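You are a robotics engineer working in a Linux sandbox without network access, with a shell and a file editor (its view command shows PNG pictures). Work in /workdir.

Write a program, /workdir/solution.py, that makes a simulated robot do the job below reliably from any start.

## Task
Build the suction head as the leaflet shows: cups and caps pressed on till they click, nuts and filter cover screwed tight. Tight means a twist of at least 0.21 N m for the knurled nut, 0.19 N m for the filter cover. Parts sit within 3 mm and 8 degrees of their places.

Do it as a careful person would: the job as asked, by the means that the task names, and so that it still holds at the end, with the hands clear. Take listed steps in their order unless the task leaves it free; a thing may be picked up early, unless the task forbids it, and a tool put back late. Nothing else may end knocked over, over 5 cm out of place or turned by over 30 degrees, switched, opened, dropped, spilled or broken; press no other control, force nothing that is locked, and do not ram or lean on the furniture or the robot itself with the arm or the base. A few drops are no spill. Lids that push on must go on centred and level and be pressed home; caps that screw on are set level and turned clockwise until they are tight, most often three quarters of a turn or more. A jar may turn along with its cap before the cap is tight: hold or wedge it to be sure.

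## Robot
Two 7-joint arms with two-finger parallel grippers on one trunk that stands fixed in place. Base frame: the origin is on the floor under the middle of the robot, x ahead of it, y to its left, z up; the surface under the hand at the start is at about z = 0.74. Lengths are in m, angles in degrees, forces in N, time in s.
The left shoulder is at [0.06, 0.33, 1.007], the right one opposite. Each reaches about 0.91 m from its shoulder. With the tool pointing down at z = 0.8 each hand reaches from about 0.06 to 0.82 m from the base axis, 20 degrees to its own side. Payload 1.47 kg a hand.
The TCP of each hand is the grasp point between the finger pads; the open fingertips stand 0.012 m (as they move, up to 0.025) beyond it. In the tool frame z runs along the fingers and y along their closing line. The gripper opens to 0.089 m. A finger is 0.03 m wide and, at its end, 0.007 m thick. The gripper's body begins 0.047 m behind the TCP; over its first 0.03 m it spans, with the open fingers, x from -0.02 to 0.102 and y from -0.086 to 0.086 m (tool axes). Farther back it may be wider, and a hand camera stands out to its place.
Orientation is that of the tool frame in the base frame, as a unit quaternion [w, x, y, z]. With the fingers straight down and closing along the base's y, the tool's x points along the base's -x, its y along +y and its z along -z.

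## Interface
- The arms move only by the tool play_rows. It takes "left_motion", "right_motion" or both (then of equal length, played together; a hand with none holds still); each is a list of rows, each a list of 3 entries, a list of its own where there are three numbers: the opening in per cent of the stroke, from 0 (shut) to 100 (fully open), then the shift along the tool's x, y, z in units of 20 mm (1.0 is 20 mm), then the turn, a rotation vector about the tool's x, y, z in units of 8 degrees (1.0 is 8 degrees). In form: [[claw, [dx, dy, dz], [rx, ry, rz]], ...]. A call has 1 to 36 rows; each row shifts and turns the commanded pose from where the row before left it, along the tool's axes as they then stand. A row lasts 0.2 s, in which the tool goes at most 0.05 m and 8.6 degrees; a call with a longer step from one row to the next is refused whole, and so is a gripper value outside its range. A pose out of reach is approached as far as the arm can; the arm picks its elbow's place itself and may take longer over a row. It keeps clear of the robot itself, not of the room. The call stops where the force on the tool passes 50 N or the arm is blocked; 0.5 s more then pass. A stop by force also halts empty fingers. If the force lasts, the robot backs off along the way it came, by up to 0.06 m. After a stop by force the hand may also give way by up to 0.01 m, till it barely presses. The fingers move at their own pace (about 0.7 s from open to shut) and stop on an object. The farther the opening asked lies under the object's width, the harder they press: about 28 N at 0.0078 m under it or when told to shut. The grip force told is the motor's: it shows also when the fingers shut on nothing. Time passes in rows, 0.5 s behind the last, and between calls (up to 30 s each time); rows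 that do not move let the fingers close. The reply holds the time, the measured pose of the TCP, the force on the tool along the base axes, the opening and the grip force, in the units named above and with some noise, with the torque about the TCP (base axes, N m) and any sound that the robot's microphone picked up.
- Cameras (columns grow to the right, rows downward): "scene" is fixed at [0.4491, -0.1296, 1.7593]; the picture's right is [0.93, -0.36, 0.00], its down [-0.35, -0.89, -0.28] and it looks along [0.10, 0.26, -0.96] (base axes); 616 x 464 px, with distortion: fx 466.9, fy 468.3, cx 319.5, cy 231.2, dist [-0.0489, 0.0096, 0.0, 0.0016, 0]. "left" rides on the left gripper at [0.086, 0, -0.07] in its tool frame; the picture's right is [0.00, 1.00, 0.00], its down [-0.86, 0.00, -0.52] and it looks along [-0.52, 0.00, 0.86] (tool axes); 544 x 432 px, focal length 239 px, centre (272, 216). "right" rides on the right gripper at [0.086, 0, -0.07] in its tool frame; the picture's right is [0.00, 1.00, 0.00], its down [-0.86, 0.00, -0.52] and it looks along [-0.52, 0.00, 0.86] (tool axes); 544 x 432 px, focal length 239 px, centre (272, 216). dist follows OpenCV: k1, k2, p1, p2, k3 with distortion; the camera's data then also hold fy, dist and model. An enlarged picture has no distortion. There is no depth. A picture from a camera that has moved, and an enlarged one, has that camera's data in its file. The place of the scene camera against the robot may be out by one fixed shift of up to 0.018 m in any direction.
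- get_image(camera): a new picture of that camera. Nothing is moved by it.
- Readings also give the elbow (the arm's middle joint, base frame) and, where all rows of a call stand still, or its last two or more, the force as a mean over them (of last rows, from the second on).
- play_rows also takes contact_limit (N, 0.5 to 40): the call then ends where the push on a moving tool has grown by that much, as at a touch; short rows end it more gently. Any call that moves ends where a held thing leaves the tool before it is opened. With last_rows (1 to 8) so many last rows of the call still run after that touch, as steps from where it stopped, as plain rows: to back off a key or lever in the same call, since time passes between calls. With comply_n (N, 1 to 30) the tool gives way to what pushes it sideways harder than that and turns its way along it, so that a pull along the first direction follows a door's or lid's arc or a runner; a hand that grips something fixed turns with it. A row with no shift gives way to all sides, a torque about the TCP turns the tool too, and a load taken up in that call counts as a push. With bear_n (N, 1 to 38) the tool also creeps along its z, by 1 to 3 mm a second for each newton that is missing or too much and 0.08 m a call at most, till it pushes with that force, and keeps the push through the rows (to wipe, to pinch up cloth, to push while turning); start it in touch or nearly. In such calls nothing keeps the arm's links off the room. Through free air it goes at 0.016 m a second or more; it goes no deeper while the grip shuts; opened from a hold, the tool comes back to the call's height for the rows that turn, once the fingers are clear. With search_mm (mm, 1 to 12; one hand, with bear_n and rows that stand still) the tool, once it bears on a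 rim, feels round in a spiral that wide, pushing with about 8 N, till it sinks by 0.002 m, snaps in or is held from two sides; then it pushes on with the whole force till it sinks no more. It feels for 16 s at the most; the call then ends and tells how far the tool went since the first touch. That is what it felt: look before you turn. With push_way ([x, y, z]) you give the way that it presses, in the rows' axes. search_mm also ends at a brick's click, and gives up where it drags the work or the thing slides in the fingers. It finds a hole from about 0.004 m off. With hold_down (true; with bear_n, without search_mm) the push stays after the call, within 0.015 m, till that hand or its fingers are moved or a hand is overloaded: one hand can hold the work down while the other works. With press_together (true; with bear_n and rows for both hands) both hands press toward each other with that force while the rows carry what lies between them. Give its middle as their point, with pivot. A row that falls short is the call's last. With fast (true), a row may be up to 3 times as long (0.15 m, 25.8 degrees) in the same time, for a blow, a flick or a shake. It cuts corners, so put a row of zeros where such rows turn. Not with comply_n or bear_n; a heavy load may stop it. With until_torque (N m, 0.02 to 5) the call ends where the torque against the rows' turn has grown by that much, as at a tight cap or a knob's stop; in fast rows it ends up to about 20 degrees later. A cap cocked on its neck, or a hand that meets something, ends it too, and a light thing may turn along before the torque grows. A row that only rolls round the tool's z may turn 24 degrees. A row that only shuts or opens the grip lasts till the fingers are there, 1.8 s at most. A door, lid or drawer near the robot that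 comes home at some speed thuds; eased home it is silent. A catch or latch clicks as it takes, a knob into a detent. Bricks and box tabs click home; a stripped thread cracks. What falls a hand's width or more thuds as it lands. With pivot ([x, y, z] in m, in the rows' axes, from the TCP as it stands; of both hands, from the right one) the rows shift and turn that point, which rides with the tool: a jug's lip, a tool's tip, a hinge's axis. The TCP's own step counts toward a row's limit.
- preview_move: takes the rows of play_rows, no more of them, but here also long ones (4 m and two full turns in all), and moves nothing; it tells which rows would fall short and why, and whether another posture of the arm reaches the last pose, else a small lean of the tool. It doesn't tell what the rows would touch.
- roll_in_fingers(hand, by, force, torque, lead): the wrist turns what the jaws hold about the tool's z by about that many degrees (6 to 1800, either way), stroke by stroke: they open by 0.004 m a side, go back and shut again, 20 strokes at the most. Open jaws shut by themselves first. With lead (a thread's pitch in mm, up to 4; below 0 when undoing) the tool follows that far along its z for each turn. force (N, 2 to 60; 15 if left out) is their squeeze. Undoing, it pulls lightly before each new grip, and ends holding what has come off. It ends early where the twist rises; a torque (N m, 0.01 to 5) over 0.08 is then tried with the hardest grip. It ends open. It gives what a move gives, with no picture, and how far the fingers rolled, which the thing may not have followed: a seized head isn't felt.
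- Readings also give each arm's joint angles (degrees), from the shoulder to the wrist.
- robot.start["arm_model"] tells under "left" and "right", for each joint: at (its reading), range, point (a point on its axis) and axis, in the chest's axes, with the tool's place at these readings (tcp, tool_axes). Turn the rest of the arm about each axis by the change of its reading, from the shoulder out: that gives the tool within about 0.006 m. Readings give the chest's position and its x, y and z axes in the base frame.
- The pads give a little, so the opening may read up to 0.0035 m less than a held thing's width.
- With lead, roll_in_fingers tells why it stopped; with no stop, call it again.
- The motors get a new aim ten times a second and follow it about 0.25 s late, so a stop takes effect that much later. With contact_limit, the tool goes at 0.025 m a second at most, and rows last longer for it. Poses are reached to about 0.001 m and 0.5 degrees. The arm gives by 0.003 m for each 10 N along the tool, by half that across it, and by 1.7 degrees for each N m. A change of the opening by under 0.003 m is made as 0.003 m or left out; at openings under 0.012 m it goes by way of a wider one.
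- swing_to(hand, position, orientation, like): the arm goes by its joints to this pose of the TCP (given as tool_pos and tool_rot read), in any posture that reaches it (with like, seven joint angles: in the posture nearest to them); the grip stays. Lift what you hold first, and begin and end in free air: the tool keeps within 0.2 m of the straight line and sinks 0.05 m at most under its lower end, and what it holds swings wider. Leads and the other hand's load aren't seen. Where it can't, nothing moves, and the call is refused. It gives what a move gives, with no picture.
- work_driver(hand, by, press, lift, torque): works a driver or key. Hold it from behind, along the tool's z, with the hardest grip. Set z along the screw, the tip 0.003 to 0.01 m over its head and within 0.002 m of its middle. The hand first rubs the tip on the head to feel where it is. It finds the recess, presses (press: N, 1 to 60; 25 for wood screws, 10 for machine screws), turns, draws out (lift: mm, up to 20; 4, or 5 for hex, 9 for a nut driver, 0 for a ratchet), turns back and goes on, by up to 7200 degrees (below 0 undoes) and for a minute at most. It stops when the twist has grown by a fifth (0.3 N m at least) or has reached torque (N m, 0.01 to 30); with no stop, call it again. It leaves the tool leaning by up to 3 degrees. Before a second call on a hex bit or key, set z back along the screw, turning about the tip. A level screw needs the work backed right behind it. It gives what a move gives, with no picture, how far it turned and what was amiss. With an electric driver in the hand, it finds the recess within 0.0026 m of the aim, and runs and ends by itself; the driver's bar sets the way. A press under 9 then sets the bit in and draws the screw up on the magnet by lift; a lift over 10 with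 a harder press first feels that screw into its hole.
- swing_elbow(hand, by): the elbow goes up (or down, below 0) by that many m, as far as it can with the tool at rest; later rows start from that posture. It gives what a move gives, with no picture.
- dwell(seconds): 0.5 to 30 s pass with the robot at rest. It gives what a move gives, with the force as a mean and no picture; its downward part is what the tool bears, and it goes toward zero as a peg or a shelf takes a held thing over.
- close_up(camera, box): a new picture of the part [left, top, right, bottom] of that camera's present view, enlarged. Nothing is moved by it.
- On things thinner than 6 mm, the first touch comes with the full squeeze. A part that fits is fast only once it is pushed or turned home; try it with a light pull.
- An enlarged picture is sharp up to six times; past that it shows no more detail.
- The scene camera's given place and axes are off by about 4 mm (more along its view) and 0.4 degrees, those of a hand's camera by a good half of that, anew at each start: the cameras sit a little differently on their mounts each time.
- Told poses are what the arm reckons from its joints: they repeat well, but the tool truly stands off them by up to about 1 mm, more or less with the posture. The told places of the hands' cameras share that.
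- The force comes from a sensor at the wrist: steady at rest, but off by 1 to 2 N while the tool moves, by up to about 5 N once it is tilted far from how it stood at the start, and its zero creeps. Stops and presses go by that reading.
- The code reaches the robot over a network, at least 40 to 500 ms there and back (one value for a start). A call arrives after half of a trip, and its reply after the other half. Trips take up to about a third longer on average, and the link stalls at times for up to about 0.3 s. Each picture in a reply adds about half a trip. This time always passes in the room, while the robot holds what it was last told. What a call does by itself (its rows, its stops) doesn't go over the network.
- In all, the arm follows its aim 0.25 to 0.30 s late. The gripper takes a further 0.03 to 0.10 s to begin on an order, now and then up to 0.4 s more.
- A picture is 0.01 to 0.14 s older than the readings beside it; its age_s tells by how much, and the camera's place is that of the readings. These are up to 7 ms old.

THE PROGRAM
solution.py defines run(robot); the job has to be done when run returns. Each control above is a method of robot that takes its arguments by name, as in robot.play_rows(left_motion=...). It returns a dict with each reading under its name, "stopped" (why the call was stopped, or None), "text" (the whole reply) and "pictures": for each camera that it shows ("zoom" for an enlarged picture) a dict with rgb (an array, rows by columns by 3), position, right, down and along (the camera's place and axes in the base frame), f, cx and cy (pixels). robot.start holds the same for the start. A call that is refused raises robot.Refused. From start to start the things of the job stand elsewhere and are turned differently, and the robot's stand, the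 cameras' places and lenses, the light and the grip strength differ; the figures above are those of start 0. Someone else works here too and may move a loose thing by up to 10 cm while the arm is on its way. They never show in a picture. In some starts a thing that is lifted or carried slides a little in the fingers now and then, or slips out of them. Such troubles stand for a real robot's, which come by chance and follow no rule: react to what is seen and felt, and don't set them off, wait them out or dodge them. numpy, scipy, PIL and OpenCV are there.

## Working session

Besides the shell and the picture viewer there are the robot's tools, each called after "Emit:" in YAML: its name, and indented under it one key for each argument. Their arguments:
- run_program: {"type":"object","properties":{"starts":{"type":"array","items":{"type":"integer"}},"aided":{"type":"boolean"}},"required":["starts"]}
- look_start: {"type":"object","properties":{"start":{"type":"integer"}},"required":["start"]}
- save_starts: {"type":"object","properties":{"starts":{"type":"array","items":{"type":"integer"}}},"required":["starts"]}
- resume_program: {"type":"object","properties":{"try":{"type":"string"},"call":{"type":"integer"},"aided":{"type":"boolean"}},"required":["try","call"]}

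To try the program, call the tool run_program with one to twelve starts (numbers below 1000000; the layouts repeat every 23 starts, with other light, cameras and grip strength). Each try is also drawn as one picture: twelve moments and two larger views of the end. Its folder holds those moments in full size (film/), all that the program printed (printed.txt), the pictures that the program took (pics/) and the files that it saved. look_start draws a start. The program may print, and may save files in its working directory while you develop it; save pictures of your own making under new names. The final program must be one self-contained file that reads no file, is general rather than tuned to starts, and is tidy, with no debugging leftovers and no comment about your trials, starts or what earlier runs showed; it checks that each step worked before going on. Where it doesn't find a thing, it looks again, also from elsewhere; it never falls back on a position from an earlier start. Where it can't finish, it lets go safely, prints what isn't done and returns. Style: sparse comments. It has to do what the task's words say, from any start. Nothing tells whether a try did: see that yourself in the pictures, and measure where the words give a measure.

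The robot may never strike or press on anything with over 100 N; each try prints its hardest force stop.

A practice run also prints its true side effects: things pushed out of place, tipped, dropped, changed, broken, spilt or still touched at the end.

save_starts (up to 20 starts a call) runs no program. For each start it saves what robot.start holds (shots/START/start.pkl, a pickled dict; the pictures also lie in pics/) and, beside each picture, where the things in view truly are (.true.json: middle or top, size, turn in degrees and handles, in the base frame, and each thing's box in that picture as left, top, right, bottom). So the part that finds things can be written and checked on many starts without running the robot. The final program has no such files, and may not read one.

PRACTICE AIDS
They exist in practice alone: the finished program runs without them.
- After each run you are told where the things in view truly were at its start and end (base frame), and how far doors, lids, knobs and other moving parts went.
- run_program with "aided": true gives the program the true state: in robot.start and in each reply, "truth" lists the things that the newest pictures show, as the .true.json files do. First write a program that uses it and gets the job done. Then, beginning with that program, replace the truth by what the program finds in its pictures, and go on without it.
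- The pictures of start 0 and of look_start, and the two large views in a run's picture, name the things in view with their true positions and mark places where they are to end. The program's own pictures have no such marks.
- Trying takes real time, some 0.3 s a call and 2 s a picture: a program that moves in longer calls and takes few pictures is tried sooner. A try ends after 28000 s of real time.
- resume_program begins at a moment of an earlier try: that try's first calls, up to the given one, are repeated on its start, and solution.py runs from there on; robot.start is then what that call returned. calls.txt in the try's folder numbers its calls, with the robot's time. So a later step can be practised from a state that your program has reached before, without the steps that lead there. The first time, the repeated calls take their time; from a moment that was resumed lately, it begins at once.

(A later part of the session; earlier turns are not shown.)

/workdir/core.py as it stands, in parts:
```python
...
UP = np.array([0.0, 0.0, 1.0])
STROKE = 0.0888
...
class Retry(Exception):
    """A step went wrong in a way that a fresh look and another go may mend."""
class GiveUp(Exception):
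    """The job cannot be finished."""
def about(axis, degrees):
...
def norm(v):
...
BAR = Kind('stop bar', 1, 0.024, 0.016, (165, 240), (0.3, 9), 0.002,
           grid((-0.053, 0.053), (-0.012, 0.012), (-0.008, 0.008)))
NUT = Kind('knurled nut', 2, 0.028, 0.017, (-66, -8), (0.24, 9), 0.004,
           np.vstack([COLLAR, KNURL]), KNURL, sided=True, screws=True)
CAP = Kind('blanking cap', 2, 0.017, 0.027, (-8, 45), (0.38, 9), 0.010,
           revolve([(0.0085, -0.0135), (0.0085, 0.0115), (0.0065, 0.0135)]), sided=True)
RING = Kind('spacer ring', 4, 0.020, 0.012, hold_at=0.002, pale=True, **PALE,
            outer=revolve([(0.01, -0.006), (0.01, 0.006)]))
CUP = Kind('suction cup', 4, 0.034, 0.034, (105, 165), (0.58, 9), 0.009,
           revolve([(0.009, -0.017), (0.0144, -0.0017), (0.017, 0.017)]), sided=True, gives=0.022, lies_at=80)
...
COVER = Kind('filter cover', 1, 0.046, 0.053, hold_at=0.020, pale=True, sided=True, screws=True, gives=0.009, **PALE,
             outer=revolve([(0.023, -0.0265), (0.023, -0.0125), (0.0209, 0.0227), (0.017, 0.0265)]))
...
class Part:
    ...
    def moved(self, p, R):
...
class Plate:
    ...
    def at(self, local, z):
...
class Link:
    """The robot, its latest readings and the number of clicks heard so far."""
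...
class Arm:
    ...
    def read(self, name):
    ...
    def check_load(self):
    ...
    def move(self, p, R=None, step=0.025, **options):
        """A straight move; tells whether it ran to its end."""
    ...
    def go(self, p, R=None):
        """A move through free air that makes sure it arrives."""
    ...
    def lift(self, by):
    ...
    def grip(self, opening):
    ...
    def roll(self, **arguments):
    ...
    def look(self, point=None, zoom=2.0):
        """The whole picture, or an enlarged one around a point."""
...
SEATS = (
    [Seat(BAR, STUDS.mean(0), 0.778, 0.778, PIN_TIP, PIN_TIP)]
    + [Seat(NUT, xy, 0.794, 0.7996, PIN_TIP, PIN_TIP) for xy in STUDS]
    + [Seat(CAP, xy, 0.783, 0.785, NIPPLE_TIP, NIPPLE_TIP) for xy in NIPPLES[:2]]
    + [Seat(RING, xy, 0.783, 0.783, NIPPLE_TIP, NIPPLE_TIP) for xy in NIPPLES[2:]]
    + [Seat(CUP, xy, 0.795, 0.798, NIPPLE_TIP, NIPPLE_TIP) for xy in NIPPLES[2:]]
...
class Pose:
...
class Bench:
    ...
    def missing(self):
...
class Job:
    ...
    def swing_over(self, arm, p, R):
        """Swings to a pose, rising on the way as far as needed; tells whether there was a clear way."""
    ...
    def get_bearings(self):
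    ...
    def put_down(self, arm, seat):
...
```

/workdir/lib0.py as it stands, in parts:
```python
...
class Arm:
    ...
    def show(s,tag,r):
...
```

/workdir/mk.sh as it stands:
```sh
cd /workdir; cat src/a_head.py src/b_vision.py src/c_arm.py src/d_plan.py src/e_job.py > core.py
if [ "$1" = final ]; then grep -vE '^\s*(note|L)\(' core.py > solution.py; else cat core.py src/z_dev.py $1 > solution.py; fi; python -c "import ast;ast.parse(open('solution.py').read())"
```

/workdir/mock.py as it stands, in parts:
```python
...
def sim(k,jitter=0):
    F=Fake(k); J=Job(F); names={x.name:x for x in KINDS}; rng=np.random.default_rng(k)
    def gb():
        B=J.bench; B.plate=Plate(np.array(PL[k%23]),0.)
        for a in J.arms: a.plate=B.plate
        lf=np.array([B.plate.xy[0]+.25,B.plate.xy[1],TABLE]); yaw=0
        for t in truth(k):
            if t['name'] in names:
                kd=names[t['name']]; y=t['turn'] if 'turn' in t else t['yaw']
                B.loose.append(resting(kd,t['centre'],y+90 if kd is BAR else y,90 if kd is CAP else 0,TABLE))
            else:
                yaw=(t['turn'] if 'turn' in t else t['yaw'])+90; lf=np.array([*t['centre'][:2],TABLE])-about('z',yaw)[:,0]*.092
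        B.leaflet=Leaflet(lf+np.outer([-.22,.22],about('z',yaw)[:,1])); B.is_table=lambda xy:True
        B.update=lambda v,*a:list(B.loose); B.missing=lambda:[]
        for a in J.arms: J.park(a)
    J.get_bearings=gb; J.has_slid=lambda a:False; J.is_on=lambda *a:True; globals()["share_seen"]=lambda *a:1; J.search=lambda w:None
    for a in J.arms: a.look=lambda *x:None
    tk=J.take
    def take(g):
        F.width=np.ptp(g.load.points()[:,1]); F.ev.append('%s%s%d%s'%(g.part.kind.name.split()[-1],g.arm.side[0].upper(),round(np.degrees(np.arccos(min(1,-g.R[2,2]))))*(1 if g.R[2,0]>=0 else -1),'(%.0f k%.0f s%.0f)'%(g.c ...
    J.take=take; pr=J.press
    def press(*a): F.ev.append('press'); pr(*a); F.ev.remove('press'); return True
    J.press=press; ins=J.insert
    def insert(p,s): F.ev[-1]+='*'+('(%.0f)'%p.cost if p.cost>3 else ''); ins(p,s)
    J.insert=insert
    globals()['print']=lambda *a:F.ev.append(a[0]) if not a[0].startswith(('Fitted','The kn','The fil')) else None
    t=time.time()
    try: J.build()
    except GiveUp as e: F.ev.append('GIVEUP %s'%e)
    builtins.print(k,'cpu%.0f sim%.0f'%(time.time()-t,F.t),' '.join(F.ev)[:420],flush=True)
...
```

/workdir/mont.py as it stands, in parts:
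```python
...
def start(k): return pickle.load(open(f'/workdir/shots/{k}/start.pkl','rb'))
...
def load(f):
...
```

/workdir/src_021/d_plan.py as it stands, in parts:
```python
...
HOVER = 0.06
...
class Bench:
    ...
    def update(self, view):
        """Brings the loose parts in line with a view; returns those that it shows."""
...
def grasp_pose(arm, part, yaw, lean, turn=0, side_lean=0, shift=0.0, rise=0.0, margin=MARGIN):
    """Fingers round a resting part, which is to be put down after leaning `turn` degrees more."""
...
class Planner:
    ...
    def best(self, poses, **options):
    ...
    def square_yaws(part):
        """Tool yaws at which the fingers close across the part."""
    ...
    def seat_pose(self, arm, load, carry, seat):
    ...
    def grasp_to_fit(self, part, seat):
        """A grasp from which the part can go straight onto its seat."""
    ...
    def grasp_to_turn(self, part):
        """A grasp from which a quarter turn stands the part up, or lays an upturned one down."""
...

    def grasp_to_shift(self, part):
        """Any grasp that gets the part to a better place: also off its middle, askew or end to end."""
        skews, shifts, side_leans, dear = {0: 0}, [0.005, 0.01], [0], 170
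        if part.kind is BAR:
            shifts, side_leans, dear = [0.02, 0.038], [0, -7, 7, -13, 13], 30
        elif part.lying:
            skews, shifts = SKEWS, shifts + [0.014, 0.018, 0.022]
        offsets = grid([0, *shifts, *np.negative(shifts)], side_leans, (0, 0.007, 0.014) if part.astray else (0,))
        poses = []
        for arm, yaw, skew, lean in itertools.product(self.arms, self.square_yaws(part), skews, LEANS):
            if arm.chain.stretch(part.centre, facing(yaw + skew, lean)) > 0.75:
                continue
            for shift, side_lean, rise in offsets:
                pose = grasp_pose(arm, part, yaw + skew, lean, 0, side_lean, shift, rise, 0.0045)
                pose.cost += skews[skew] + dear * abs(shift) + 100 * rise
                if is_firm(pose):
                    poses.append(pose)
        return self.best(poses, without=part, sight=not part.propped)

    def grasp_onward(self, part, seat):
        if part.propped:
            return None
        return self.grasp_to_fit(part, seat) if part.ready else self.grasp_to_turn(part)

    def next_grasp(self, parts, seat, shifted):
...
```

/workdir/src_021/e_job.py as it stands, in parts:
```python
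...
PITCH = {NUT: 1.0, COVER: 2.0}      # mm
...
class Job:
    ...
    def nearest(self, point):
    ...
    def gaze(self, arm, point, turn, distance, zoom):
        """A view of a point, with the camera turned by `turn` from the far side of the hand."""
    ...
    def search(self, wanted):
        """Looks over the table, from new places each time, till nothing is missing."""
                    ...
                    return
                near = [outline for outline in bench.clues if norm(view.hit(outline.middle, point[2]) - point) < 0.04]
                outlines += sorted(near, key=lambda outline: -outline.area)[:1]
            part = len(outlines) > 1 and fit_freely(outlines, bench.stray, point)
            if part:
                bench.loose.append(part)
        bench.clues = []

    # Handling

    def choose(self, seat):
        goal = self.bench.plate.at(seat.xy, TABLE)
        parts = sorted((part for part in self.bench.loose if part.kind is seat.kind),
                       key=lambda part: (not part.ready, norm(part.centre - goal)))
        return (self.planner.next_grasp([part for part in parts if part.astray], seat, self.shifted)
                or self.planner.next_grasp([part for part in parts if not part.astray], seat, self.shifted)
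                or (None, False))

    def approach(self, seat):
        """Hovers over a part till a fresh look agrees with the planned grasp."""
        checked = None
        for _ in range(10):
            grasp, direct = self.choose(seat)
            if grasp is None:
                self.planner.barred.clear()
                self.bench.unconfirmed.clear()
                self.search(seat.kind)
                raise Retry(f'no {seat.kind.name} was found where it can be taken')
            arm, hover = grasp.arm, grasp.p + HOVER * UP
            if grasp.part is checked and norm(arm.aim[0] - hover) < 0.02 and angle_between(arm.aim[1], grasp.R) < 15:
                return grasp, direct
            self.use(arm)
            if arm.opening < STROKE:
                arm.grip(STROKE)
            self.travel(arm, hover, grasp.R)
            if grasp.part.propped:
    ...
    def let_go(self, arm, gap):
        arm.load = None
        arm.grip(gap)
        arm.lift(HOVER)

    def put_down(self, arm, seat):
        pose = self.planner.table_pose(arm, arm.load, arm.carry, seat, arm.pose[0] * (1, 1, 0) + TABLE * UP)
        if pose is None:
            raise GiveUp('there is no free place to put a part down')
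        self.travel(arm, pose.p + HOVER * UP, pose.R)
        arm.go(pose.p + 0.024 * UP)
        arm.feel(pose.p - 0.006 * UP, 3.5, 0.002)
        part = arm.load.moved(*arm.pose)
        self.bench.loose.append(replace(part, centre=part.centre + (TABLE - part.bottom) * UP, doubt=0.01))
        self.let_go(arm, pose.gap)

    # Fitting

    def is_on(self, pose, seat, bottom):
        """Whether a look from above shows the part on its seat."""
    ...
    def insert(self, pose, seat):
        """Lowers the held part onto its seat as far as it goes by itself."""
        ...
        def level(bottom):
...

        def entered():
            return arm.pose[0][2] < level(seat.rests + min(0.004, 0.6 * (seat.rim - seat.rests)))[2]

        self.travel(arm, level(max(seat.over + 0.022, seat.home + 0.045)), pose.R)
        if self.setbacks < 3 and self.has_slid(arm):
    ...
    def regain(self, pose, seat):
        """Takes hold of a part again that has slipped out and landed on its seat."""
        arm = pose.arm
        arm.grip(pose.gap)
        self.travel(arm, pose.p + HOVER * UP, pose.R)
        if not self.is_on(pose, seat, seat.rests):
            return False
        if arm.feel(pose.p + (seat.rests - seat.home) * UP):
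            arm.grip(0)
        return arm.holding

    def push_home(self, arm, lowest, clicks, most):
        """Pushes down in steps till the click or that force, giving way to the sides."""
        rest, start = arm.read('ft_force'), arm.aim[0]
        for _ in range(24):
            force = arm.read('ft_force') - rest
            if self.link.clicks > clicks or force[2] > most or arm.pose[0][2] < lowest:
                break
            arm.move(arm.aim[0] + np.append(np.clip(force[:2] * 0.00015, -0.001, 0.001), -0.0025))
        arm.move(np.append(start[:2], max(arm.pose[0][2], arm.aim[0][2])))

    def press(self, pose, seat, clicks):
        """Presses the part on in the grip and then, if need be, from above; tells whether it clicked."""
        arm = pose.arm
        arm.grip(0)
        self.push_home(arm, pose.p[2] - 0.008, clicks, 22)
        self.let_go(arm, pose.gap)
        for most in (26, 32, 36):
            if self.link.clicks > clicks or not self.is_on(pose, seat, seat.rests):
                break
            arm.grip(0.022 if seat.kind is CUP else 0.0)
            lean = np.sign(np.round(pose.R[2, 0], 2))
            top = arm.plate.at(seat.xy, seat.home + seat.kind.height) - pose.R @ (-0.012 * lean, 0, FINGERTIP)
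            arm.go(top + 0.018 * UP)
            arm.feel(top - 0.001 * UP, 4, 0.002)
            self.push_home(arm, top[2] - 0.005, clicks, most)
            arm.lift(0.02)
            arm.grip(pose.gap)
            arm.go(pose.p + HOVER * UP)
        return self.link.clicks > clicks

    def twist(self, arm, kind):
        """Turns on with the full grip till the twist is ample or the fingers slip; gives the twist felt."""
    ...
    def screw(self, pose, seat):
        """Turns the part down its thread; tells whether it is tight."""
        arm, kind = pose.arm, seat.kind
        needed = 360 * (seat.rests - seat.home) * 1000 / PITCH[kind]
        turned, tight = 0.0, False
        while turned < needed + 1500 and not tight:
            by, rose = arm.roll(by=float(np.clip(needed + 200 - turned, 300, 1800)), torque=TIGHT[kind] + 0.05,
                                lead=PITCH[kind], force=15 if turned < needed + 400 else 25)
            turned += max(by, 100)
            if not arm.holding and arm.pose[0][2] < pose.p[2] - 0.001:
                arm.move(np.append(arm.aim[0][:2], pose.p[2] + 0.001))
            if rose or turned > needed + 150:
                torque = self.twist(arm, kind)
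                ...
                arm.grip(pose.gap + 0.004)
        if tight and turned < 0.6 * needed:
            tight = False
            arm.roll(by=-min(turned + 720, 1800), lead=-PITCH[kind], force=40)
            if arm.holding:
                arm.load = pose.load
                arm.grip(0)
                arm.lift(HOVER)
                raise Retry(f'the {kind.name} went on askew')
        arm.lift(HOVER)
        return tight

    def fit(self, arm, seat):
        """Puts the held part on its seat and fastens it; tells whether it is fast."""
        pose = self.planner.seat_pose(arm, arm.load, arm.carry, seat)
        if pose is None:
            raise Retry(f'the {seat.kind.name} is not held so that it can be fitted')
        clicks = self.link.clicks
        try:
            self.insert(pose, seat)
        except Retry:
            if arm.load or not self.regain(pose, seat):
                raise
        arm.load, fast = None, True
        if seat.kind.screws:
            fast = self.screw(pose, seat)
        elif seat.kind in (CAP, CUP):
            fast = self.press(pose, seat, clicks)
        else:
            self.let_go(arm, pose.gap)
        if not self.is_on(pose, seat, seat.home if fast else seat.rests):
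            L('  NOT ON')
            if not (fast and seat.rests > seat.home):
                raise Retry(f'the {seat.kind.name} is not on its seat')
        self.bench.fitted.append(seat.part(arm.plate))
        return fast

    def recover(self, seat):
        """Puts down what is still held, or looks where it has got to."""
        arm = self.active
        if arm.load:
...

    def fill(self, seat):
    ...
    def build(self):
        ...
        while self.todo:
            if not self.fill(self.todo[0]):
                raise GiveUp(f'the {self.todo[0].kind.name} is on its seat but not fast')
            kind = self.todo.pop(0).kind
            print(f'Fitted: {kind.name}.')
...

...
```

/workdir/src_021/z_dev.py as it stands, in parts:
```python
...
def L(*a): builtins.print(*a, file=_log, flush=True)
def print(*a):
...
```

```bash
cd /workdir && python - <<'E'
import re
p='src/e_job.py'; s=open(p).read()
def rep(a,b,n=1):
    global s
    assert s.count(a)==n,(a,s.count(a)); s=s.replace(a,b)

# ghosts
rep('''    # Handling
''','''    def review(self, kind):
        """Looks closely at each known part of a kind, and forgets those that do not show."""
        self.planner.barred.clear()
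        self.bench.unconfirmed.clear()
        for part in [part for part in self.bench.loose if part.kind is kind]:
            view = self.gaze(self.nearest(part.centre), part.centre, (0, 80, -80)[self.searches % 3], 0.12, 1.5)
            if view and part not in self.bench.update(view) and part in self.bench.loose:
                self.bench.loose.remove(part)
                self.bench.unconfirmed += [part] * 3

    # Handling
''')
rep('''                self.planner.barred.clear()
                self.bench.unconfirmed.clear()
                self.search(seat.kind)
''','''                self.review(seat.kind)
                self.search(seat.kind)
''')
# bar on its side
rep('''        self.let_go(arm, pose.gap)

    # Fitting
''','''        self.let_go(arm, pose.gap)

    # Fitting
''')
rep('''        arm.load = None
        arm.grip(gap)
        arm.lift(HOVER)
''','''        arm.load = None
        arm.grip(gap)
        p, R = arm.aim
        if abs(R[2, 1]) > 0.5:      # one finger is under the part
            arm.move(p - 0.025 * R[:, 2], step=0.005)
        arm.lift(HOVER)
''')
# insert
rep('''        def entered():
            return arm.pose[0][2] < level(seat.rests + min(0.004, 0.6 * (seat.rim - seat.rests)))[2]
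''','''        def entered():
            off = arm.pose[0] - level(seat.rests)
            return off[2] < min(0.004, 0.6 * (seat.rim - seat.rests)) and norm(off[:2]) < 0.0056
''')
rep('''            if self.link.clicks > clicks or force[2] > most or arm.pose[0][2] < lowest:
''','''            p = arm.pose[0]
            if self.link.clicks > clicks or force[2] > most or p[2] < lowest or norm((p - start)[:2]) > 0.004:
''')
# press
rep('''        """Presses the part on in the grip and then, if need be, from above; tells whether it clicked."""
''','''        """Presses the part on till it clicks: in the grip and then, if need be, from above."""
''')
rep('''            arm.go(pose.p + HOVER * UP)
        return self.link.clicks > clicks
''','''            arm.go(pose.p + HOVER * UP)
        if self.link.clicks == clicks and not self.withstands_pull(pose, seat):
            raise Retry(f'the {seat.kind.name} did not click')
''')
rep('''    def press(self, pose, seat, clicks):''','''    def withstands_pull(self, pose, seat):
        """Tries a part with a light pull; one that comes off stays in the hand."""
        arm = pose.arm
        if not self.regain(pose, seat):
            return False
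        rest = arm.read('ft_force')[2]
        for _ in range(6):
            arm.lift(0.001)
            if rest - arm.read('ft_force')[2] > 7:
                self.let_go(arm, pose.gap)
                return True
        arm.load = pose.load
        arm.lift(HOVER)
        return False

    def press(self, pose, seat, clicks):''')
# screw
rep('''        """Turns the part down its thread; tells whether it is tight."""''','''        """Turns the part down its thread till it is tight, or else takes it off again."""''')
rep('''        if tight and turned < 0.6 * needed:
            tight = False
            arm.roll(by=-min(turned + 720, 1800), lead=-PITCH[kind], force=40)
            if arm.holding:
                arm.load = pose.load
                arm.grip(0)
                arm.lift(HOVER)
                raise Retry(f'the {kind.name} went on askew')
        arm.lift(HOVER)
        return tight
''','''        if tight and turned > 0.6 * needed:
            return arm.lift(HOVER)
        for _ in range(3):
            arm.roll(by=-1800, lead=-PITCH[kind], force=40)
            if arm.holding:
                arm.load = pose.load
                arm.grip(0)
                arm.lift(HOVER)
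                raise Retry(f'the {kind.name} did not take its thread')
        arm.lift(HOVER)
        raise GiveUp(f'the {kind.name} goes neither home nor off again')
''')
a=s.index('    def fit(self, arm, seat):'); b=s.index('    def recover(self')
s=s[:a]+'''    def fit(self, arm, seat):
        """Puts the held part on its seat and fastens it."""
        pose = self.planner.seat_pose(arm, arm.load, arm.carry, seat)
        if pose is None:
            raise Retry(f'the {seat.kind.name} is not held so that it can be fitted')
        clicks = self.link.clicks
        try:
            self.insert(pose, seat)
        except Retry:
            if arm.load or not self.regain(pose, seat):
                raise
        arm.load = None
        if seat.kind.screws:
            self.screw(pose, seat)
        elif seat.kind in (CAP, CUP):
            self.press(pose, seat, clicks)
        else:
            self.let_go(arm, pose.gap)
            if not self.is_on(pose, seat, seat.home):
                raise Retry(f'the {seat.kind.name} is not on its seat')
        self.bench.fitted.append(seat.part(arm.plate))

'''+s[b:]
rep('''            if not self.fill(self.todo[0]):
                raise GiveUp(f'the {self.todo[0].kind.name} is on its seat but not fast')
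''','''            self.fill(self.todo[0])
''')
rep('''        """Takes hold of a part again that has slipped out and landed on its seat."""''','''        """Takes hold of a part again that lies loose on its seat."""''')
open(p,'w').write(s)

p='src/d_plan.py'; s=open(p).read()
rep('''    def grasp_to_shift(self, part):''','''    def grasp_to_tip(self, part):
        """A grasp on the upper edge of the bar when it is on its side, from which it can be tipped flat."""
        poses = []
        for arm, yaw, tip in itertools.product(self.arms, self.square_yaws(part), (48, -48)):
            pose = grasp_pose(arm, part, yaw, 0, rise=0.011)
            poses.append(replace(pose, carry=pose.R @ about('x', tip)))
        return self.best(poses, without=part, sight=True)

    def grasp_to_shift(self, part):''')
rep('''        return self.grasp_to_fit(part, seat) if part.ready else self.grasp_to_turn(part)
''','''        if part.ready:
            return self.grasp_to_fit(part, seat)
        return self.grasp_to_tip(part) if part.kind is BAR else self.grasp_to_turn(part)
''')
open(p,'w').write(s)
E
grep -n "NOT ON" runs/019*/log.txt runs/020*/log.txt | head; grep -h "share" runs/019*/log.txt runs/020*/log.txt | awk '{k=$3; v=$NF; if(!(k in m)||v<m[k])m[k]=v; n[k]++} END{for(k in m)print k,m[k],n[k]}'
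```

```text
cap 0.00 35
nut 1.00 34
ring 0.00 65
cup 0.93 72
filter 1.00 16
cover 0.60 15
bar 0.00 18
```

```bash
cd /workdir && python - <<'E'
p='src/e_job.py'; s=open(p).read()
def rep(a,b,n=1):
    global s
    assert s.count(a)==n,(a,s.count(a)); s=s.replace(a,b)
rep('''        for _ in range(6):
            arm.lift(0.001)
            if rest - arm.read('ft_force')[2] > 7:
''','''        for _ in range(7):
            arm.move(arm.aim[0] + 0.001 * UP)
            if rest - arm.read('ft_force')[2] > 10:
''')
rep('''                arm.grip(0)
                arm.lift(HOVER)
                raise Retry(f'the {kind.name} did not take its thread')
        arm.lift(HOVER)
        raise GiveUp(f'the {kind.name} goes neither home nor off again')
''','''                arm.grip(0)
                break
        arm.lift(HOVER)
        if not arm.load and self.is_on(pose, seat, seat.rests):
            raise GiveUp(f'the {kind.name} goes neither home nor off again')
        raise Retry(f'the {kind.name} did not take its thread')
''')
open(p,'w').write(s)
E
sh mk.sh && sed -i 's/J.search=lambda w:None/J.search=lambda w:None; J.review=lambda k:None/' mock.py && (timeout 500 python mock.py 0 3 7 20 22 2>&1 | cut -c1-300)
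```

```text
0 cpu17 sim751 barL6* nutL0* nutL0* capL10 capL60 capL0* capL0 capL60 capL0* ringL0* ringL0* ringL6* ringL0* cupR18* cupR6* cupR6* cupR0* filterR0* coverR0*
3 cpu19 sim825 barR18* nutL0* nutL0 nutL0* capR0 capR60 capR0* capR0 capR60 capR0* ringL-12* ringL0* ringL-6* ringL-6* cupR0* cupR0* cupR0* cupR0* filterR0* coverR0*
7 cpu12 sim714 barL18* nutL0* nutL0* capR-30 capR0* capR0 capR-30 capR0* ringR6* ringR0* ringL6* ringL0* cupL0* cupL0* cupR0* cupR0* filterR0* coverR0*
20 cpu27 sim820 barL0* nutL10 nutL0* nutL20 nutL0* capL0 capL60 capL0* capL0(5 k45 s0) capR53 capL0* ringL-6* ringL0* ringL-6* ringL10(5 k0 s12) ringL0* cupL0* cupL0* cupL0* cupR0* filterR12* coverR0*
22 cpu8 sim774 barL0* nutL0* nutL-10 nutL0* capL60 capL0* capR0(5 k13 s18) capL60 capL0* ringL0* ringL0* ringR12* ringL0* cupL0* cupR18* cupR0* cupR0* filterR0* coverR0*
```

```bash
cd /workdir && cat > h_drop2.py <<'E'

# ---- development only: in aided tries, drop parts in odd poses and practise only the recovery
_H = dict(on=False, truth=None, n=0)
def _truth(tag, kind=None):
    t = _H['truth'] or []
    L('  TRUTH', tag, [(x['name'].split()[-1], np.round(x['centre'], 4).tolist(), x.get('turn', x.get('yaw')), x.get('tilt')) for x in t if kind is None or x['name'] == kind.name])
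_call2 = Link.call
def _call3(self, control, **k):
    if _H.get('cap') and _state['n'] > _H['cap']: _H['cap'] = None; raise GiveUp('too long')
    r = _call2(self, control, **k)
    if r.get('truth'):
        _H['truth'] = r['truth']
        if _H.get('kind'): _truth('pic', _H['kind'])
    return r
Link.call = _call3
_fit = Job.fit
def _dfit(self, arm, seat):
    if not _H['on']: return _fit(self, arm, seat)
    rng = _H['rng']; kind = seat.kind
    if not _H['dropped']:
        _H['dropped'] = True
        p0, R0 = arm.pose; goal = self.bench.plate.at(seat.xy, 0)
        for _ in range(200):
            p = p0 + rng.uniform(0.1, 0.8) * (goal - p0) + rng.normal(0, 0.02, 3); p[2] = rng.uniform(0.83, 0.87)
            R = about('z', rng.uniform(0, 360)) @ R0 @ (about('x', rng.choice([-1, 1]) * rng.uniform(50, 70)) if kind is BAR else about('y', rng.uniform(*_H['tilt'].get(kind, (0, 40)))))
            pose = Pose(arm, p, R, gap=0.06)
            if self.planner.best([pose]) and pose.cost < 1.5 and self.swing_over(arm, p, R): break
        print('DROP %s at %s' % (kind.name, arm.load.moved(*arm.pose).centre)); _H['kind'] = kind; _H['cap'] = _state['n'] + 260
        arm.grip(min(kind.width + 0.012, STROKE)); arm.grip(0); arm.check_load()
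    p, R = arm.pose; c = p + R @ arm.load.centre
    arm.look(c, 1.5)
    t = min([x for x in _H['truth'] if x['name'] == kind.name], key=lambda x: norm(np.array(x['centre']) - c), default=None)
    print('Fitted', t and ((np.array(t['centre']) - c) * 1e3).round(1), t and t.get('tilt')); _H['cap'] = None
    builtins.print('  held', kind.name, t and ((np.array(t['centre']) - c) * 1e3).round(1), t and t.get('tilt'))
    self.put_down(arm, seat)
Job.fit = _dfit
_build = Job.build
def _dbuild(self):
    if not _H['on']: return _build(self)
    self.get_bearings()
    for kind in _H['order']:
        _H.update(dropped=False, kind=None, cap=None)
        try: self.fill(next(s for s in SEATS if s.kind is kind))
        except (GiveUp, Retry) as e:
            print('FAILED', e); _H['cap'] = None
            if self.active.load: self.put_down(self.active, SEATS[1])
            self.active.grip(STROKE); self.active.lift(0.05)
            self.bench.loose = [p for p in self.bench.loose if not p.astray]
            if kind in self.bench.missing(): self.bench.fitted.append(replace(SEATS[0].part(self.bench.plate), kind=kind, centre=np.array([2., 2, 0.8])))
            if kind.count == 1: _H['order'][:] = [k if k is not kind else CUP for k in _H['order']]
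    self.todo = []
Job.build = _dbuild
_run2 = run
def run(robot):
    _H['on'] = bool(robot.start.get('truth'))
    _H['rng'] = np.random.default_rng(int(robot.start['pictures']['left']['rgb'].sum()) % 100000)
    _H['order'] = [BAR, COVER, NUT, COVER, RING, BAR, NUT, RING]; _H['tilt'] = {COVER: (20, 75)}
    _run2(robot)
E
sh mk.sh h_drop2.py; rm -rf src_022; cp -r src src_022
```

```text
(no output)
```

Emit:
run_program:
  starts: [2,5,8,14,18,21]
  aided: true

```text
start 2: the program ran to its end; ended at 1219 s after 736 calls; force stops 0; side effects: sh nut1 on the floor; picture: runs/022_start2/film.png
truly, at the start (base frame, m): spacer ring middle [0.566, 0.332, 0.746], turned 135.0 degrees; spacer ring middle [0.764, 0.331, 0.746], turned -178.0 degrees; spacer ring middle [0.634, 0.462, 0.746], turned -58.0 degrees; spacer ring middle [0.728, 0.128, 0.746], turned -33.0 degrees; stop bar middle [0.458, 0.241, 0.748], turned -27.0 degrees; air filter middle [0.437, -0.147, 0.757], turned 67.0 degrees; suction cup middle [0.645, -0.283, 0.757], turned 127.0 degrees; suction cup middle [0.567, -0.127, 0.757], turned -53.0 degrees; suction cup middle [0.665, -0.099, 0.757], turned 121.0 degrees; suction cup middle [0.444, -0.045, 0.757], turned 166.0 degrees; blanking cap middle [0.74, -0.071, 0.748], turned 100.0 degrees; knurled nut middle [0.486, 0.039, 0.748], turned -97.0 degrees; blanking cap middle [0.742, -0.176, 0.748], turned -7.0 degrees; knurled nut middle [0.536, 0.387, 0.748], turned -103.0 degrees; filter cover middle [0.637, -0.17, 0.766], turned 103.0 degrees
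truly, at the end (base frame, m): spacer ring middle [0.643, 0.295, 0.749], turned 56.0 degrees; spacer ring middle [0.601, 0.375, 0.746], turned -177.0 degrees; spacer ring middle [0.634, 0.462, 0.746], turned -58.0 degrees; spacer ring middle [0.476, 0.375, 0.746], turned -7.0 degrees; stop bar middle [0.525, 0.475, 0.748], turned 64.0 degrees; air filter middle [0.437, -0.147, 0.757], turned 67.0 degrees; suction cup middle [0.645, -0.283, 0.757], turned 127.0 degrees; suction cup middle [0.567, -0.13, 0.757], turned -59.0 degrees; suction cup middle [0.665, -0.099, 0.757], turned 121.0 degrees; suction cup middle [0.444, -0.045, 0.757], turned 166.0 degrees; blanking cap middle [0.74, -0.071, 0.748], turned 100.0 degrees; knurled nut middle [0.509, 0.009, 0.748], turned 63.0 degrees; blanking cap middle [0.742, -0.176, 0.748], turned -7.0 degrees; knurled nut middle [0.29, -0.767, 0.014], turned -102.0 degrees; filter cover middle [0.526, -0.25, 0.766], turned 24.0 degrees
[61] DROP stop bar at [0.5261 0.2677 0.8432]
[63] Setback: the stop bar slipped out of the fingers.
  held stop bar [ 0.2 -0.5  0.5] 180
[96] DROP filter cover at [ 0.6079 -0.0661  0.8186]
  held filter cover [  27.5 -100.1  -57.5] 0
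[101] Setback: the filter cover slipped out of the fingers.
  held filter cover [111.6  79.8 -60.4] 0
[164] DROP knurled nut at [0.5494 0.3775 0.8366]
[166] Setback: the knurled nut slipped out of the fingers.
  held knurled nut [0.  0.8 0.6] 1
[248] DROP filter cover at [ 0.5853 -0.0513  0.8482]
[250] Setback: the filter cover slipped out of the fingers.
[286] The filter cover is not where it was; looking again.
  held filter cover [-31.3 185.  -64.4] 93
[347] DROP spacer ring at [0.7455 0.1542 0.8335]
[349] Setback: the spacer ring slipped out of the fingers.
  held spacer ring [  0.4   0.1 -61.3] 0
[395] DROP stop bar at [0.5415 0.4537 0.8515]
[397] Setback: the stop bar slipped out of the fingers.
  held stop bar [ 0.  -0.1  0.5] 0
[441] DROP knurled nut at [0.5233 0.1382 0.8486]
[443] Setback: the knurled nut slipped out of the fingers.
[505] The knurled nut is not where it was; looking again.
[596] Setback: the knurled nut cannot be made out from close by.
[698] Setback: the knurled nut cannot be made out from close by.
[702] FAILED too long
[713] DROP spacer ring at [0.5642 0.3195 0.8493]
[715] Setback: the spacer ring slipped out of the fingers.
  held spacer ring [0.2 0.2 0.2] 0
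[736] The suction head is built.

start 5: the program ran to its end; ended at 805 s after 571 calls; force stops 0; side effects: none; picture: runs/022_start5/film.png
truly, at the start (base frame, m): spacer ring middle [0.445, 0.02, 0.746], turned 61.0 degrees; spacer ring middle [0.622, 0.286, 0.746], turned -37.0 degrees; spacer ring middle [0.703, 0.091, 0.746], turned 33.0 degrees; spacer ring middle [0.732, 0.282, 0.746], turned 55.0 degrees; stop bar middle [0.718, -0.061, 0.748], turned 101.0 degrees; air filter middle [0.672, -0.207, 0.757], turned 81.0 degrees; suction cup middle [0.563, -0.249, 0.757], turned -15.0 degrees; suction cup middle [0.723, -0.261, 0.757], turned 27.0 degrees; suction cup middle [0.478, -0.108, 0.757], turned -4.0 degrees; suction cup middle [0.694, -0.375, 0.757], turned 4.0 degrees; blanking cap middle [0.69, -0.14, 0.748], turned 46.0 degrees; knurled nut middle [0.495, 0.096, 0.748], turned -63.0 degrees; blanking cap middle [0.709, 0.033, 0.748], turned -10.0 degrees; knurled nut middle [0.564, 0.189, 0.748], turned 34.0 degrees; filter cover middle [0.79, 0.02, 0.766], turned 74.0 degrees
truly, at the end (base frame, m): 
[63] DROP stop bar at [0.6444 0.0969 0.8487]
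[65] Setback: the stop bar slipped out of the fingers.
  held stop bar [0.8 0.4 0.2] 0
[115] DROP filter cover at [ 0.4743 -0.0237  0.8504]
[117] Setback: the filter cover slipped out of the fingers.
[144] The filter cover is not where it was; looking again.
[169] The filter cover is not where it was; looking again.
[176] The filter cover is not where it was; looking again.
  held filter cover [0.1 0.4 0.8] 0
[250] DROP knurled nut at [0.5935 0.1613 0.8292]
[252] Setback: the knurled nut slipped out of the fingers.
  held knurled nut [ 0.  -0.  -0.2] 1
[285] DROP filter cover at [ 0.5806 -0.1446  0.8292]
  held filter cover [ -4.5   0.9 -22.6] 6
[295] Setback: the arm falls short of its aim.
[299] Setback: the arm falls short of its aim.
[303] Setback: the arm falls short of its aim.
[307] Setback: the arm falls short of its aim.
[311] Setback: the arm falls short of its aim.
  held filter cover [ 0.3  0.  -0.3] 0
[349] DROP spacer ring at [0.65   0.0809 0.8197]
[351] Setback: the spacer ring slipped out of the fingers.
  held spacer ring [-0.7 -0.4 -0.2] 0
[383] DROP stop bar at [0.6203 0.1941 0.829 ]
[385] Setback: the stop bar slipped out of the fingers.
  held stop bar [-0.7  0.5  0.6] 180
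[452] DROP knurled nut at [0.4719 0.1185 0.8158]
[454] Setback: the knurled nut slipped out of the fingers.
  held knurled nut [ -0.7  -2.6 -60.2] 0
[548] DROP spacer ring at [0.6255 0.1647 0.8437]
[550] Setback: the spacer ring slipped out of the fingers.
  held spacer ring [  0.8   0.3 -60.3] 0
[571] The suction head is built.

start 8: the program ran to its end; ended at 749 s after 513 calls; force stops 0; side effects: sh nut1 on the floor; picture: runs/022_start8/film.png
truly, at the start (base frame, m): spacer ring middle [0.675, 0.315, 0.746], turned 77.0 degrees; spacer ring middle [0.692, 0.383, 0.746], turned -54.0 degrees; spacer ring middle [0.591, 0.453, 0.746], turned -142.0 degrees; spacer ring middle [0.785, 0.345, 0.746], turned 103.0 degrees; stop bar middle [0.461, 0.376, 0.748], turned 53.0 degrees; air filter middle [0.721, -0.116, 0.757], turned -97.0 degrees; suction cup middle [0.741, 0.029, 0.757], turned -62.0 degrees; suction cup middle [0.739, -0.233, 0.757], turned 115.0 degrees; suction cup middle [0.471, 0.038, 0.757], turned -9.0 degrees; suction cup middle [0.465, -0.319, 0.757], turned 74.0 degrees; blanking cap middle [0.569, 0.289, 0.748], turned -128.0 degrees; knurled nut middle [0.741, 0.19, 0.748], turned -7.0 degrees; blanking cap middle [0.467, -0.219, 0.748], turned 38.0 degrees; knurled nut middle [0.365, 0.129, 0.748], turned 110.0 degrees; filter cover middle [0.568, -0.21, 0.766], turned -36.0 degrees
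truly, at the end (base frame, m): spacer ring middle [0.806, 0.228, 0.746], turned -32.0 degrees; spacer ring middle [0.676, 0.35, 0.746], turned -55.0 degrees; spacer ring middle [0.591, 0.453, 0.746], turned -142.0 degrees; spacer ring middle [0.785, 0.345, 0.746], turned 103.0 degrees; stop bar middle [0.501, 0.375, 0.748], turned 100.0 degrees; air filter middle [0.721, -0.116, 0.757], turned -97.0 degrees; suction cup middle [0.741, 0.029, 0.757], turned -62.0 degrees; suction cup middle [0.739, -0.233, 0.757], turned 115.0 degrees; suction cup middle [0.471, 0.038, 0.757], turned -9.0 degrees; suction cup middle [0.465, -0.319, 0.757], turned 74.0 degrees; blanking cap middle [0.569, 0.289, 0.748], turned -128.0 degrees; knurled nut middle [0.425, 0.175, 0.748], turned 130.0 degrees; blanking cap middle [0.454, -0.206, 0.748], turned 133.0 degrees; filter cover middle [0.575, -0.251, 0.766], turned -178.0 degrees
[67] DROP stop bar at [0.5113 0.3932 0.8477]
[69] Setback: the stop bar slipped out of the fingers.
[76] The stop bar is not where it was; looking again.
  held stop bar [ 0.3 -0.1 -0. ] 180
[107] DROP filter cover at [ 0.5557 -0.2065  0.8338]
[109] Setback: the filter cover slipped out of the fingers.
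[122] The filter cover is not where it was; looking again.
[128] The filter cover is not where it was; looking again.
  held filter cover [ 0.  -0.4 -0.2] 0
[192] DROP knurled nut at [0.6673 0.2067 0.8338]
[194] Setback: the knurled nut slipped out of the fingers.
  held knurled nut [-0.1  0.4 -0.2] 0
[231] DROP filter cover at [ 0.6064 -0.1824  0.8284]
[233] Setback: the filter cover slipped out of the fingers.
  held filter cover [ 0.8 -0.1  0.9] 0
[283] DROP spacer ring at [0.6839 0.2455 0.8412]
[285] Setback: the spacer ring slipped out of the fingers.
  held spacer ring [ 0.7 -0.5  0.9] 0
[318] DROP stop bar at [0.5691 0.3374 0.8368]
[320] Setback: the stop bar slipped out of the fingers.
  held stop bar [ 0.   0.7 -0.3] 0
[350] DROP knurled nut at [0.5444 0.1852 0.8486]
[352] Setback: the knurled nut slipped out of the fingers.
  held knurled nut [ 0.4  0.5 -0.3] 1
[474] DROP spacer ring at [0.6546 0.258  0.8484]
[476] Setback: the spacer ring slipped out of the fingers.
  held spacer ring [-0.1  0.6 -0.5] 0
[513] The suction head is built.

start 14: the program ran to its end; ended at 1055 s after 617 calls; force stops 0; side effects: sh bowl is still touched; picture: runs/022_start14/film.png
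truly, at the start (base frame, m): spacer ring middle [0.391, 0.266, 0.746], turned -94.0 degrees; spacer ring middle [0.764, -0.092, 0.746], turned -80.0 degrees; spacer ring middle [0.783, -0.045, 0.746], turned -84.0 degrees; spacer ring middle [0.798, 0.127, 0.746], turned -46.0 degrees; stop bar middle [0.715, -0.195, 0.748], turned -167.0 degrees; air filter middle [0.433, -0.346, 0.757], turned 81.0 degrees; suction cup middle [0.556, -0.182, 0.758], turned -164.0 degrees; suction cup middle [0.622, -0.24, 0.757], turned -112.0 degrees; suction cup middle [0.507, 0.071, 0.757], turned 36.0 degrees; suction cup middle [0.765, -0.353, 0.757], turned 141.0 degrees; blanking cap middle [0.393, 0.071, 0.748], turned -50.0 degrees; knurled nut middle [0.424, -0.05, 0.748], turned 95.0 degrees; blanking cap middle [0.335, -0.11, 0.748], turned 51.0 degrees; knurled nut middle [0.661, 0.201, 0.748], turned -103.0 degrees; filter cover middle [0.566, -0.316, 0.766], turned -12.0 degrees
truly, at the end (base frame, m): 
[61] DROP stop bar at [ 0.6756 -0.049   0.8539]
[63] Setback: the stop bar slipped out of the fingers.
  held stop bar [ 0.9 -0.6  0.1] 0
[124] DROP filter cover at [ 0.5941 -0.2419  0.8489]
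[126] Setback: the filter cover slipped out of the fingers.
[233] Setback: no filter cover was found where it can be taken.
[339] Setback: no filter cover was found where it can be taken.
[385] FAILED too long
[396] DROP knurled nut at [0.6823 0.1642 0.8512]
[398] Setback: the knurled nut slipped out of the fingers.
  held knurled nut [-1.  -1.  -0.3] 1
[422] The suction cup is not where it was; looking again.
[437] DROP suction cup at [ 0.634  -0.0327  0.8365]
[439] Setback: the suction cup slipped out of the fingers.
  held suction cup [-0.1  0.8  0.6] 0
[469] DROP spacer ring at [0.6616 0.0828 0.8419]
[471] Setback: the spacer ring slipped out of the fingers.
  held spacer ring [ 0.3 -1.   0.8] 180
[503] DROP stop bar at [0.5551 0.1746 0.8443]
[505] Setback: the stop bar slipped out of the fingers.
  held stop bar [ 74.   26.3 -60.6] 0
[559] DROP knurled nut at [0.4414 0.0038 0.8264]
[561] Setback: the knurled nut slipped out of the fingers.
  held knurled nut [-49.7 -98.  -60.9] 0
[592] DROP spacer ring at [ 0.7192 -0.0058  0.8253]
[594] Setback: the spacer ring slipped out of the fingers.
  held spacer ring [  0.4  -1.3 -60.5] 0
[617] The suction head is built.

start 18: the program ran to its end; ended at 1083 s after 703 calls; force stops 0; side effects: none; picture: runs/022_start18/film.png
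truly, at the start (base frame, m): spacer ring middle [0.801, 0.063, 0.746], turned 71.0 degrees; spacer ring middle [0.769, 0.357, 0.746], turned 61.0 degrees; spacer ring middle [0.447, 0.03, 0.746], turned 153.0 degrees; spacer ring middle [0.698, 0.134, 0.746], turned -170.0 degrees; stop bar middle [0.497, 0.337, 0.748], turned -40.0 degrees; air filter middle [0.537, -0.214, 0.757], turned 180.0 degrees; suction cup middle [0.629, -0.297, 0.757], turned 121.0 degrees; suction cup middle [0.687, -0.304, 0.757], turned 100.0 degrees; suction cup middle [0.374, -0.356, 0.757], turned -91.0 degrees; suction cup middle [0.51, -0.153, 0.757], turned 111.0 degrees; blanking cap middle [0.735, 0.048, 0.748], turned 171.0 degrees; knurled nut middle [0.708, 0.31, 0.748], turned -121.0 degrees; blanking cap middle [0.51, 0.243, 0.748], turned 169.0 degrees; knurled nut middle [0.743, 0.138, 0.748], turned 80.0 degrees; filter cover middle [0.656, -0.199, 0.766], turned 86.0 degrees
truly, at the end (base frame, m): spacer ring middle [0.383, 0.061, 0.746], turned 61.0 degrees; spacer ring middle [0.769, 0.357, 0.746], turned 61.0 degrees; spacer ring middle [0.401, -0.051, 0.746], turned 153.0 degrees; stop bar middle [0.576, 0.35, 0.748], turned 170.0 degrees; air filter middle [0.537, -0.214, 0.757], turned 180.0 degrees; suction cup middle [0.629, -0.297, 0.757], turned 121.0 degrees; suction cup middle [0.687, -0.304, 0.757], turned 100.0 degrees; suction cup middle [0.374, -0.356, 0.757], turned -91.0 degrees; suction cup middle [0.51, -0.153, 0.757], turned 111.0 degrees; blanking cap middle [0.735, 0.048, 0.748], turned 171.0 degrees; knurled nut middle [0.526, 0.5, 0.748], turned 86.0 degrees; blanking cap middle [0.51, 0.243, 0.748], turned 169.0 degrees; filter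 cover middle [0.568, -0.094, 0.8], turned 55.0 degrees
[60] DROP stop bar at [0.5654 0.2801 0.8497]
[62] Setback: the stop bar slipped out of the fingers.
  held stop bar [ 1.4 -0.3 -0.1] 180
[112] DROP filter cover at [ 0.6206 -0.1427  0.8425]
[114] Setback: the filter cover slipped out of the fingers.
  held filter cover [-0.   0.6 -0.4] 0
[182] DROP knurled nut at [0.6795 0.1791 0.8434]
[184] Setback: the knurled nut slipped out of the fingers.
  held knurled nut [-0.4 -0.3 -0.8] 1
[270] DROP filter cover at [ 0.5815 -0.0868  0.8266]
[272] Setback: the filter cover slipped out of the fingers.
[309] The filter cover is not where it was; looking again.
[321] The filter cover is not where it was; looking again.
[327] The filter cover is not where it was; looking again.
[346] The filter cover is not where it was; looking again.
[425] Setback: no filter cover was found where it can be taken.
[432] The filter cover is not where it was; looking again.
[438] The filter cover is not where it was; looking again.
[467] The filter cover is not where it was; looking again.
[473] The filter cover is not where it was; looking again.
[531] FAILED too long
[544] DROP spacer ring at [0.6435 0.095  0.8161]
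[546] Setback: the spacer ring slipped out of the fingers.
  held spacer ring [ 0.8 -0.2 -0.6] 0
[580] DROP stop bar at [0.6067 0.2817 0.8236]
[582] Setback: the stop bar slipped out of the fingers.
  held stop bar [ 0.7 -0.2  0. ] 180
[615] DROP knurled nut at [0.612  0.329  0.8356]
[617] Setback: the knurled nut slipped out of the fingers.
[650] Setback: the knurled nut slipped out of the fingers.
  held knurled nut [ 0.  -1.  -0.3] 1
[680] DROP spacer ring at [0.5363 0.1568 0.829 ]
[682] Setback: the spacer ring slipped out of the fingers.
  held spacer ring [ 0.8 -0.8  0.7] 0
[703] The suction head is built.

start 21: the program ran to its end; ended at 623 s after 427 calls; force stops 0; side effects: none; picture: runs/022_start21/film.png
truly, at the start (base frame, m): spacer ring middle [0.704, 0.202, 0.746], turned 13.0 degrees; spacer ring middle [0.412, 0.389, 0.746], turned 7.0 degrees; spacer ring middle [0.519, 0.087, 0.746], turned -26.0 degrees; spacer ring middle [0.715, 0.094, 0.746], turned -74.0 degrees; stop bar middle [0.797, 0.069, 0.748], turned -170.0 degrees; air filter middle [0.531, -0.148, 0.757], turned -4.0 degrees; suction cup middle [0.589, -0.303, 0.757], turned -165.0 degrees; suction cup middle [0.407, 0.073, 0.757], turned -123.0 degrees; suction cup middle [0.477, 0.027, 0.757], turned 151.0 degrees; suction cup middle [0.672, -0.209, 0.757], turned 25.0 degrees; blanking cap middle [0.354, -0.154, 0.748], turned 0.0 degrees; knurled nut middle [0.753, 0.498, 0.748], turned -142.0 degrees; blanking cap middle [0.701, 0.248, 0.748], turned 5.0 degrees; knurled nut middle [0.396, 0.151, 0.748], turned 75.0 degrees; filter cover middle [0.682, -0.102, 0.766], turned 27.0 degrees
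truly, at the end (base frame, m): 
[78] DROP stop bar at [0.5994 0.3256 0.8468]
[80] Setback: the stop bar slipped out of the fingers.
  held stop bar [ 0.  -0.9 -0.3] 0
[128] DROP filter cover at [ 0.6695 -0.0599  0.851 ]
[130] Setback: the filter cover slipped out of the fingers.
[140] The filter cover is not where it was; looking again.
  held filter cover [ 0.  -1.3 -0.6] 0
[191] DROP knurled nut at [0.5628 0.1953 0.8158]
[193] Setback: the knurled nut slipped out of the fingers.
[200] The knurled nut is not where it was; looking again.
  held knurled nut [ 0.5 -1.6  0.1] 1
[229] DROP filter cover at [ 0.5154 -0.0519  0.835 ]
[231] Setback: the filter cover slipped out of the fingers.
  held filter cover [-1.  -0.6 -0.5] 0
[285] DROP spacer ring at [0.6436 0.2183 0.8396]
[287] Setback: the spacer ring slipped out of the fingers.
  held spacer ring [-0.1 -0.8 -0. ] 0
[320] DROP stop bar at [0.5862 0.2816 0.8577]
[322] Setback: the stop bar slipped out of the fingers.
  held stop bar [ 1.  -1.4 -0.8] 180
[368] DROP knurled nut at [0.5157 0.2435 0.8306]
[370] Setback: the knurled nut slipped out of the fingers.
  held knurled nut [  0.9  -1.4 -59.8] 0
[404] DROP spacer ring at [0.541  0.1098 0.8232]
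[406] Setback: the spacer ring slipped out of the fingers.
  held spacer ring [  1.4  -1.5 -59.9] 0
[427] The suction head is built.
```

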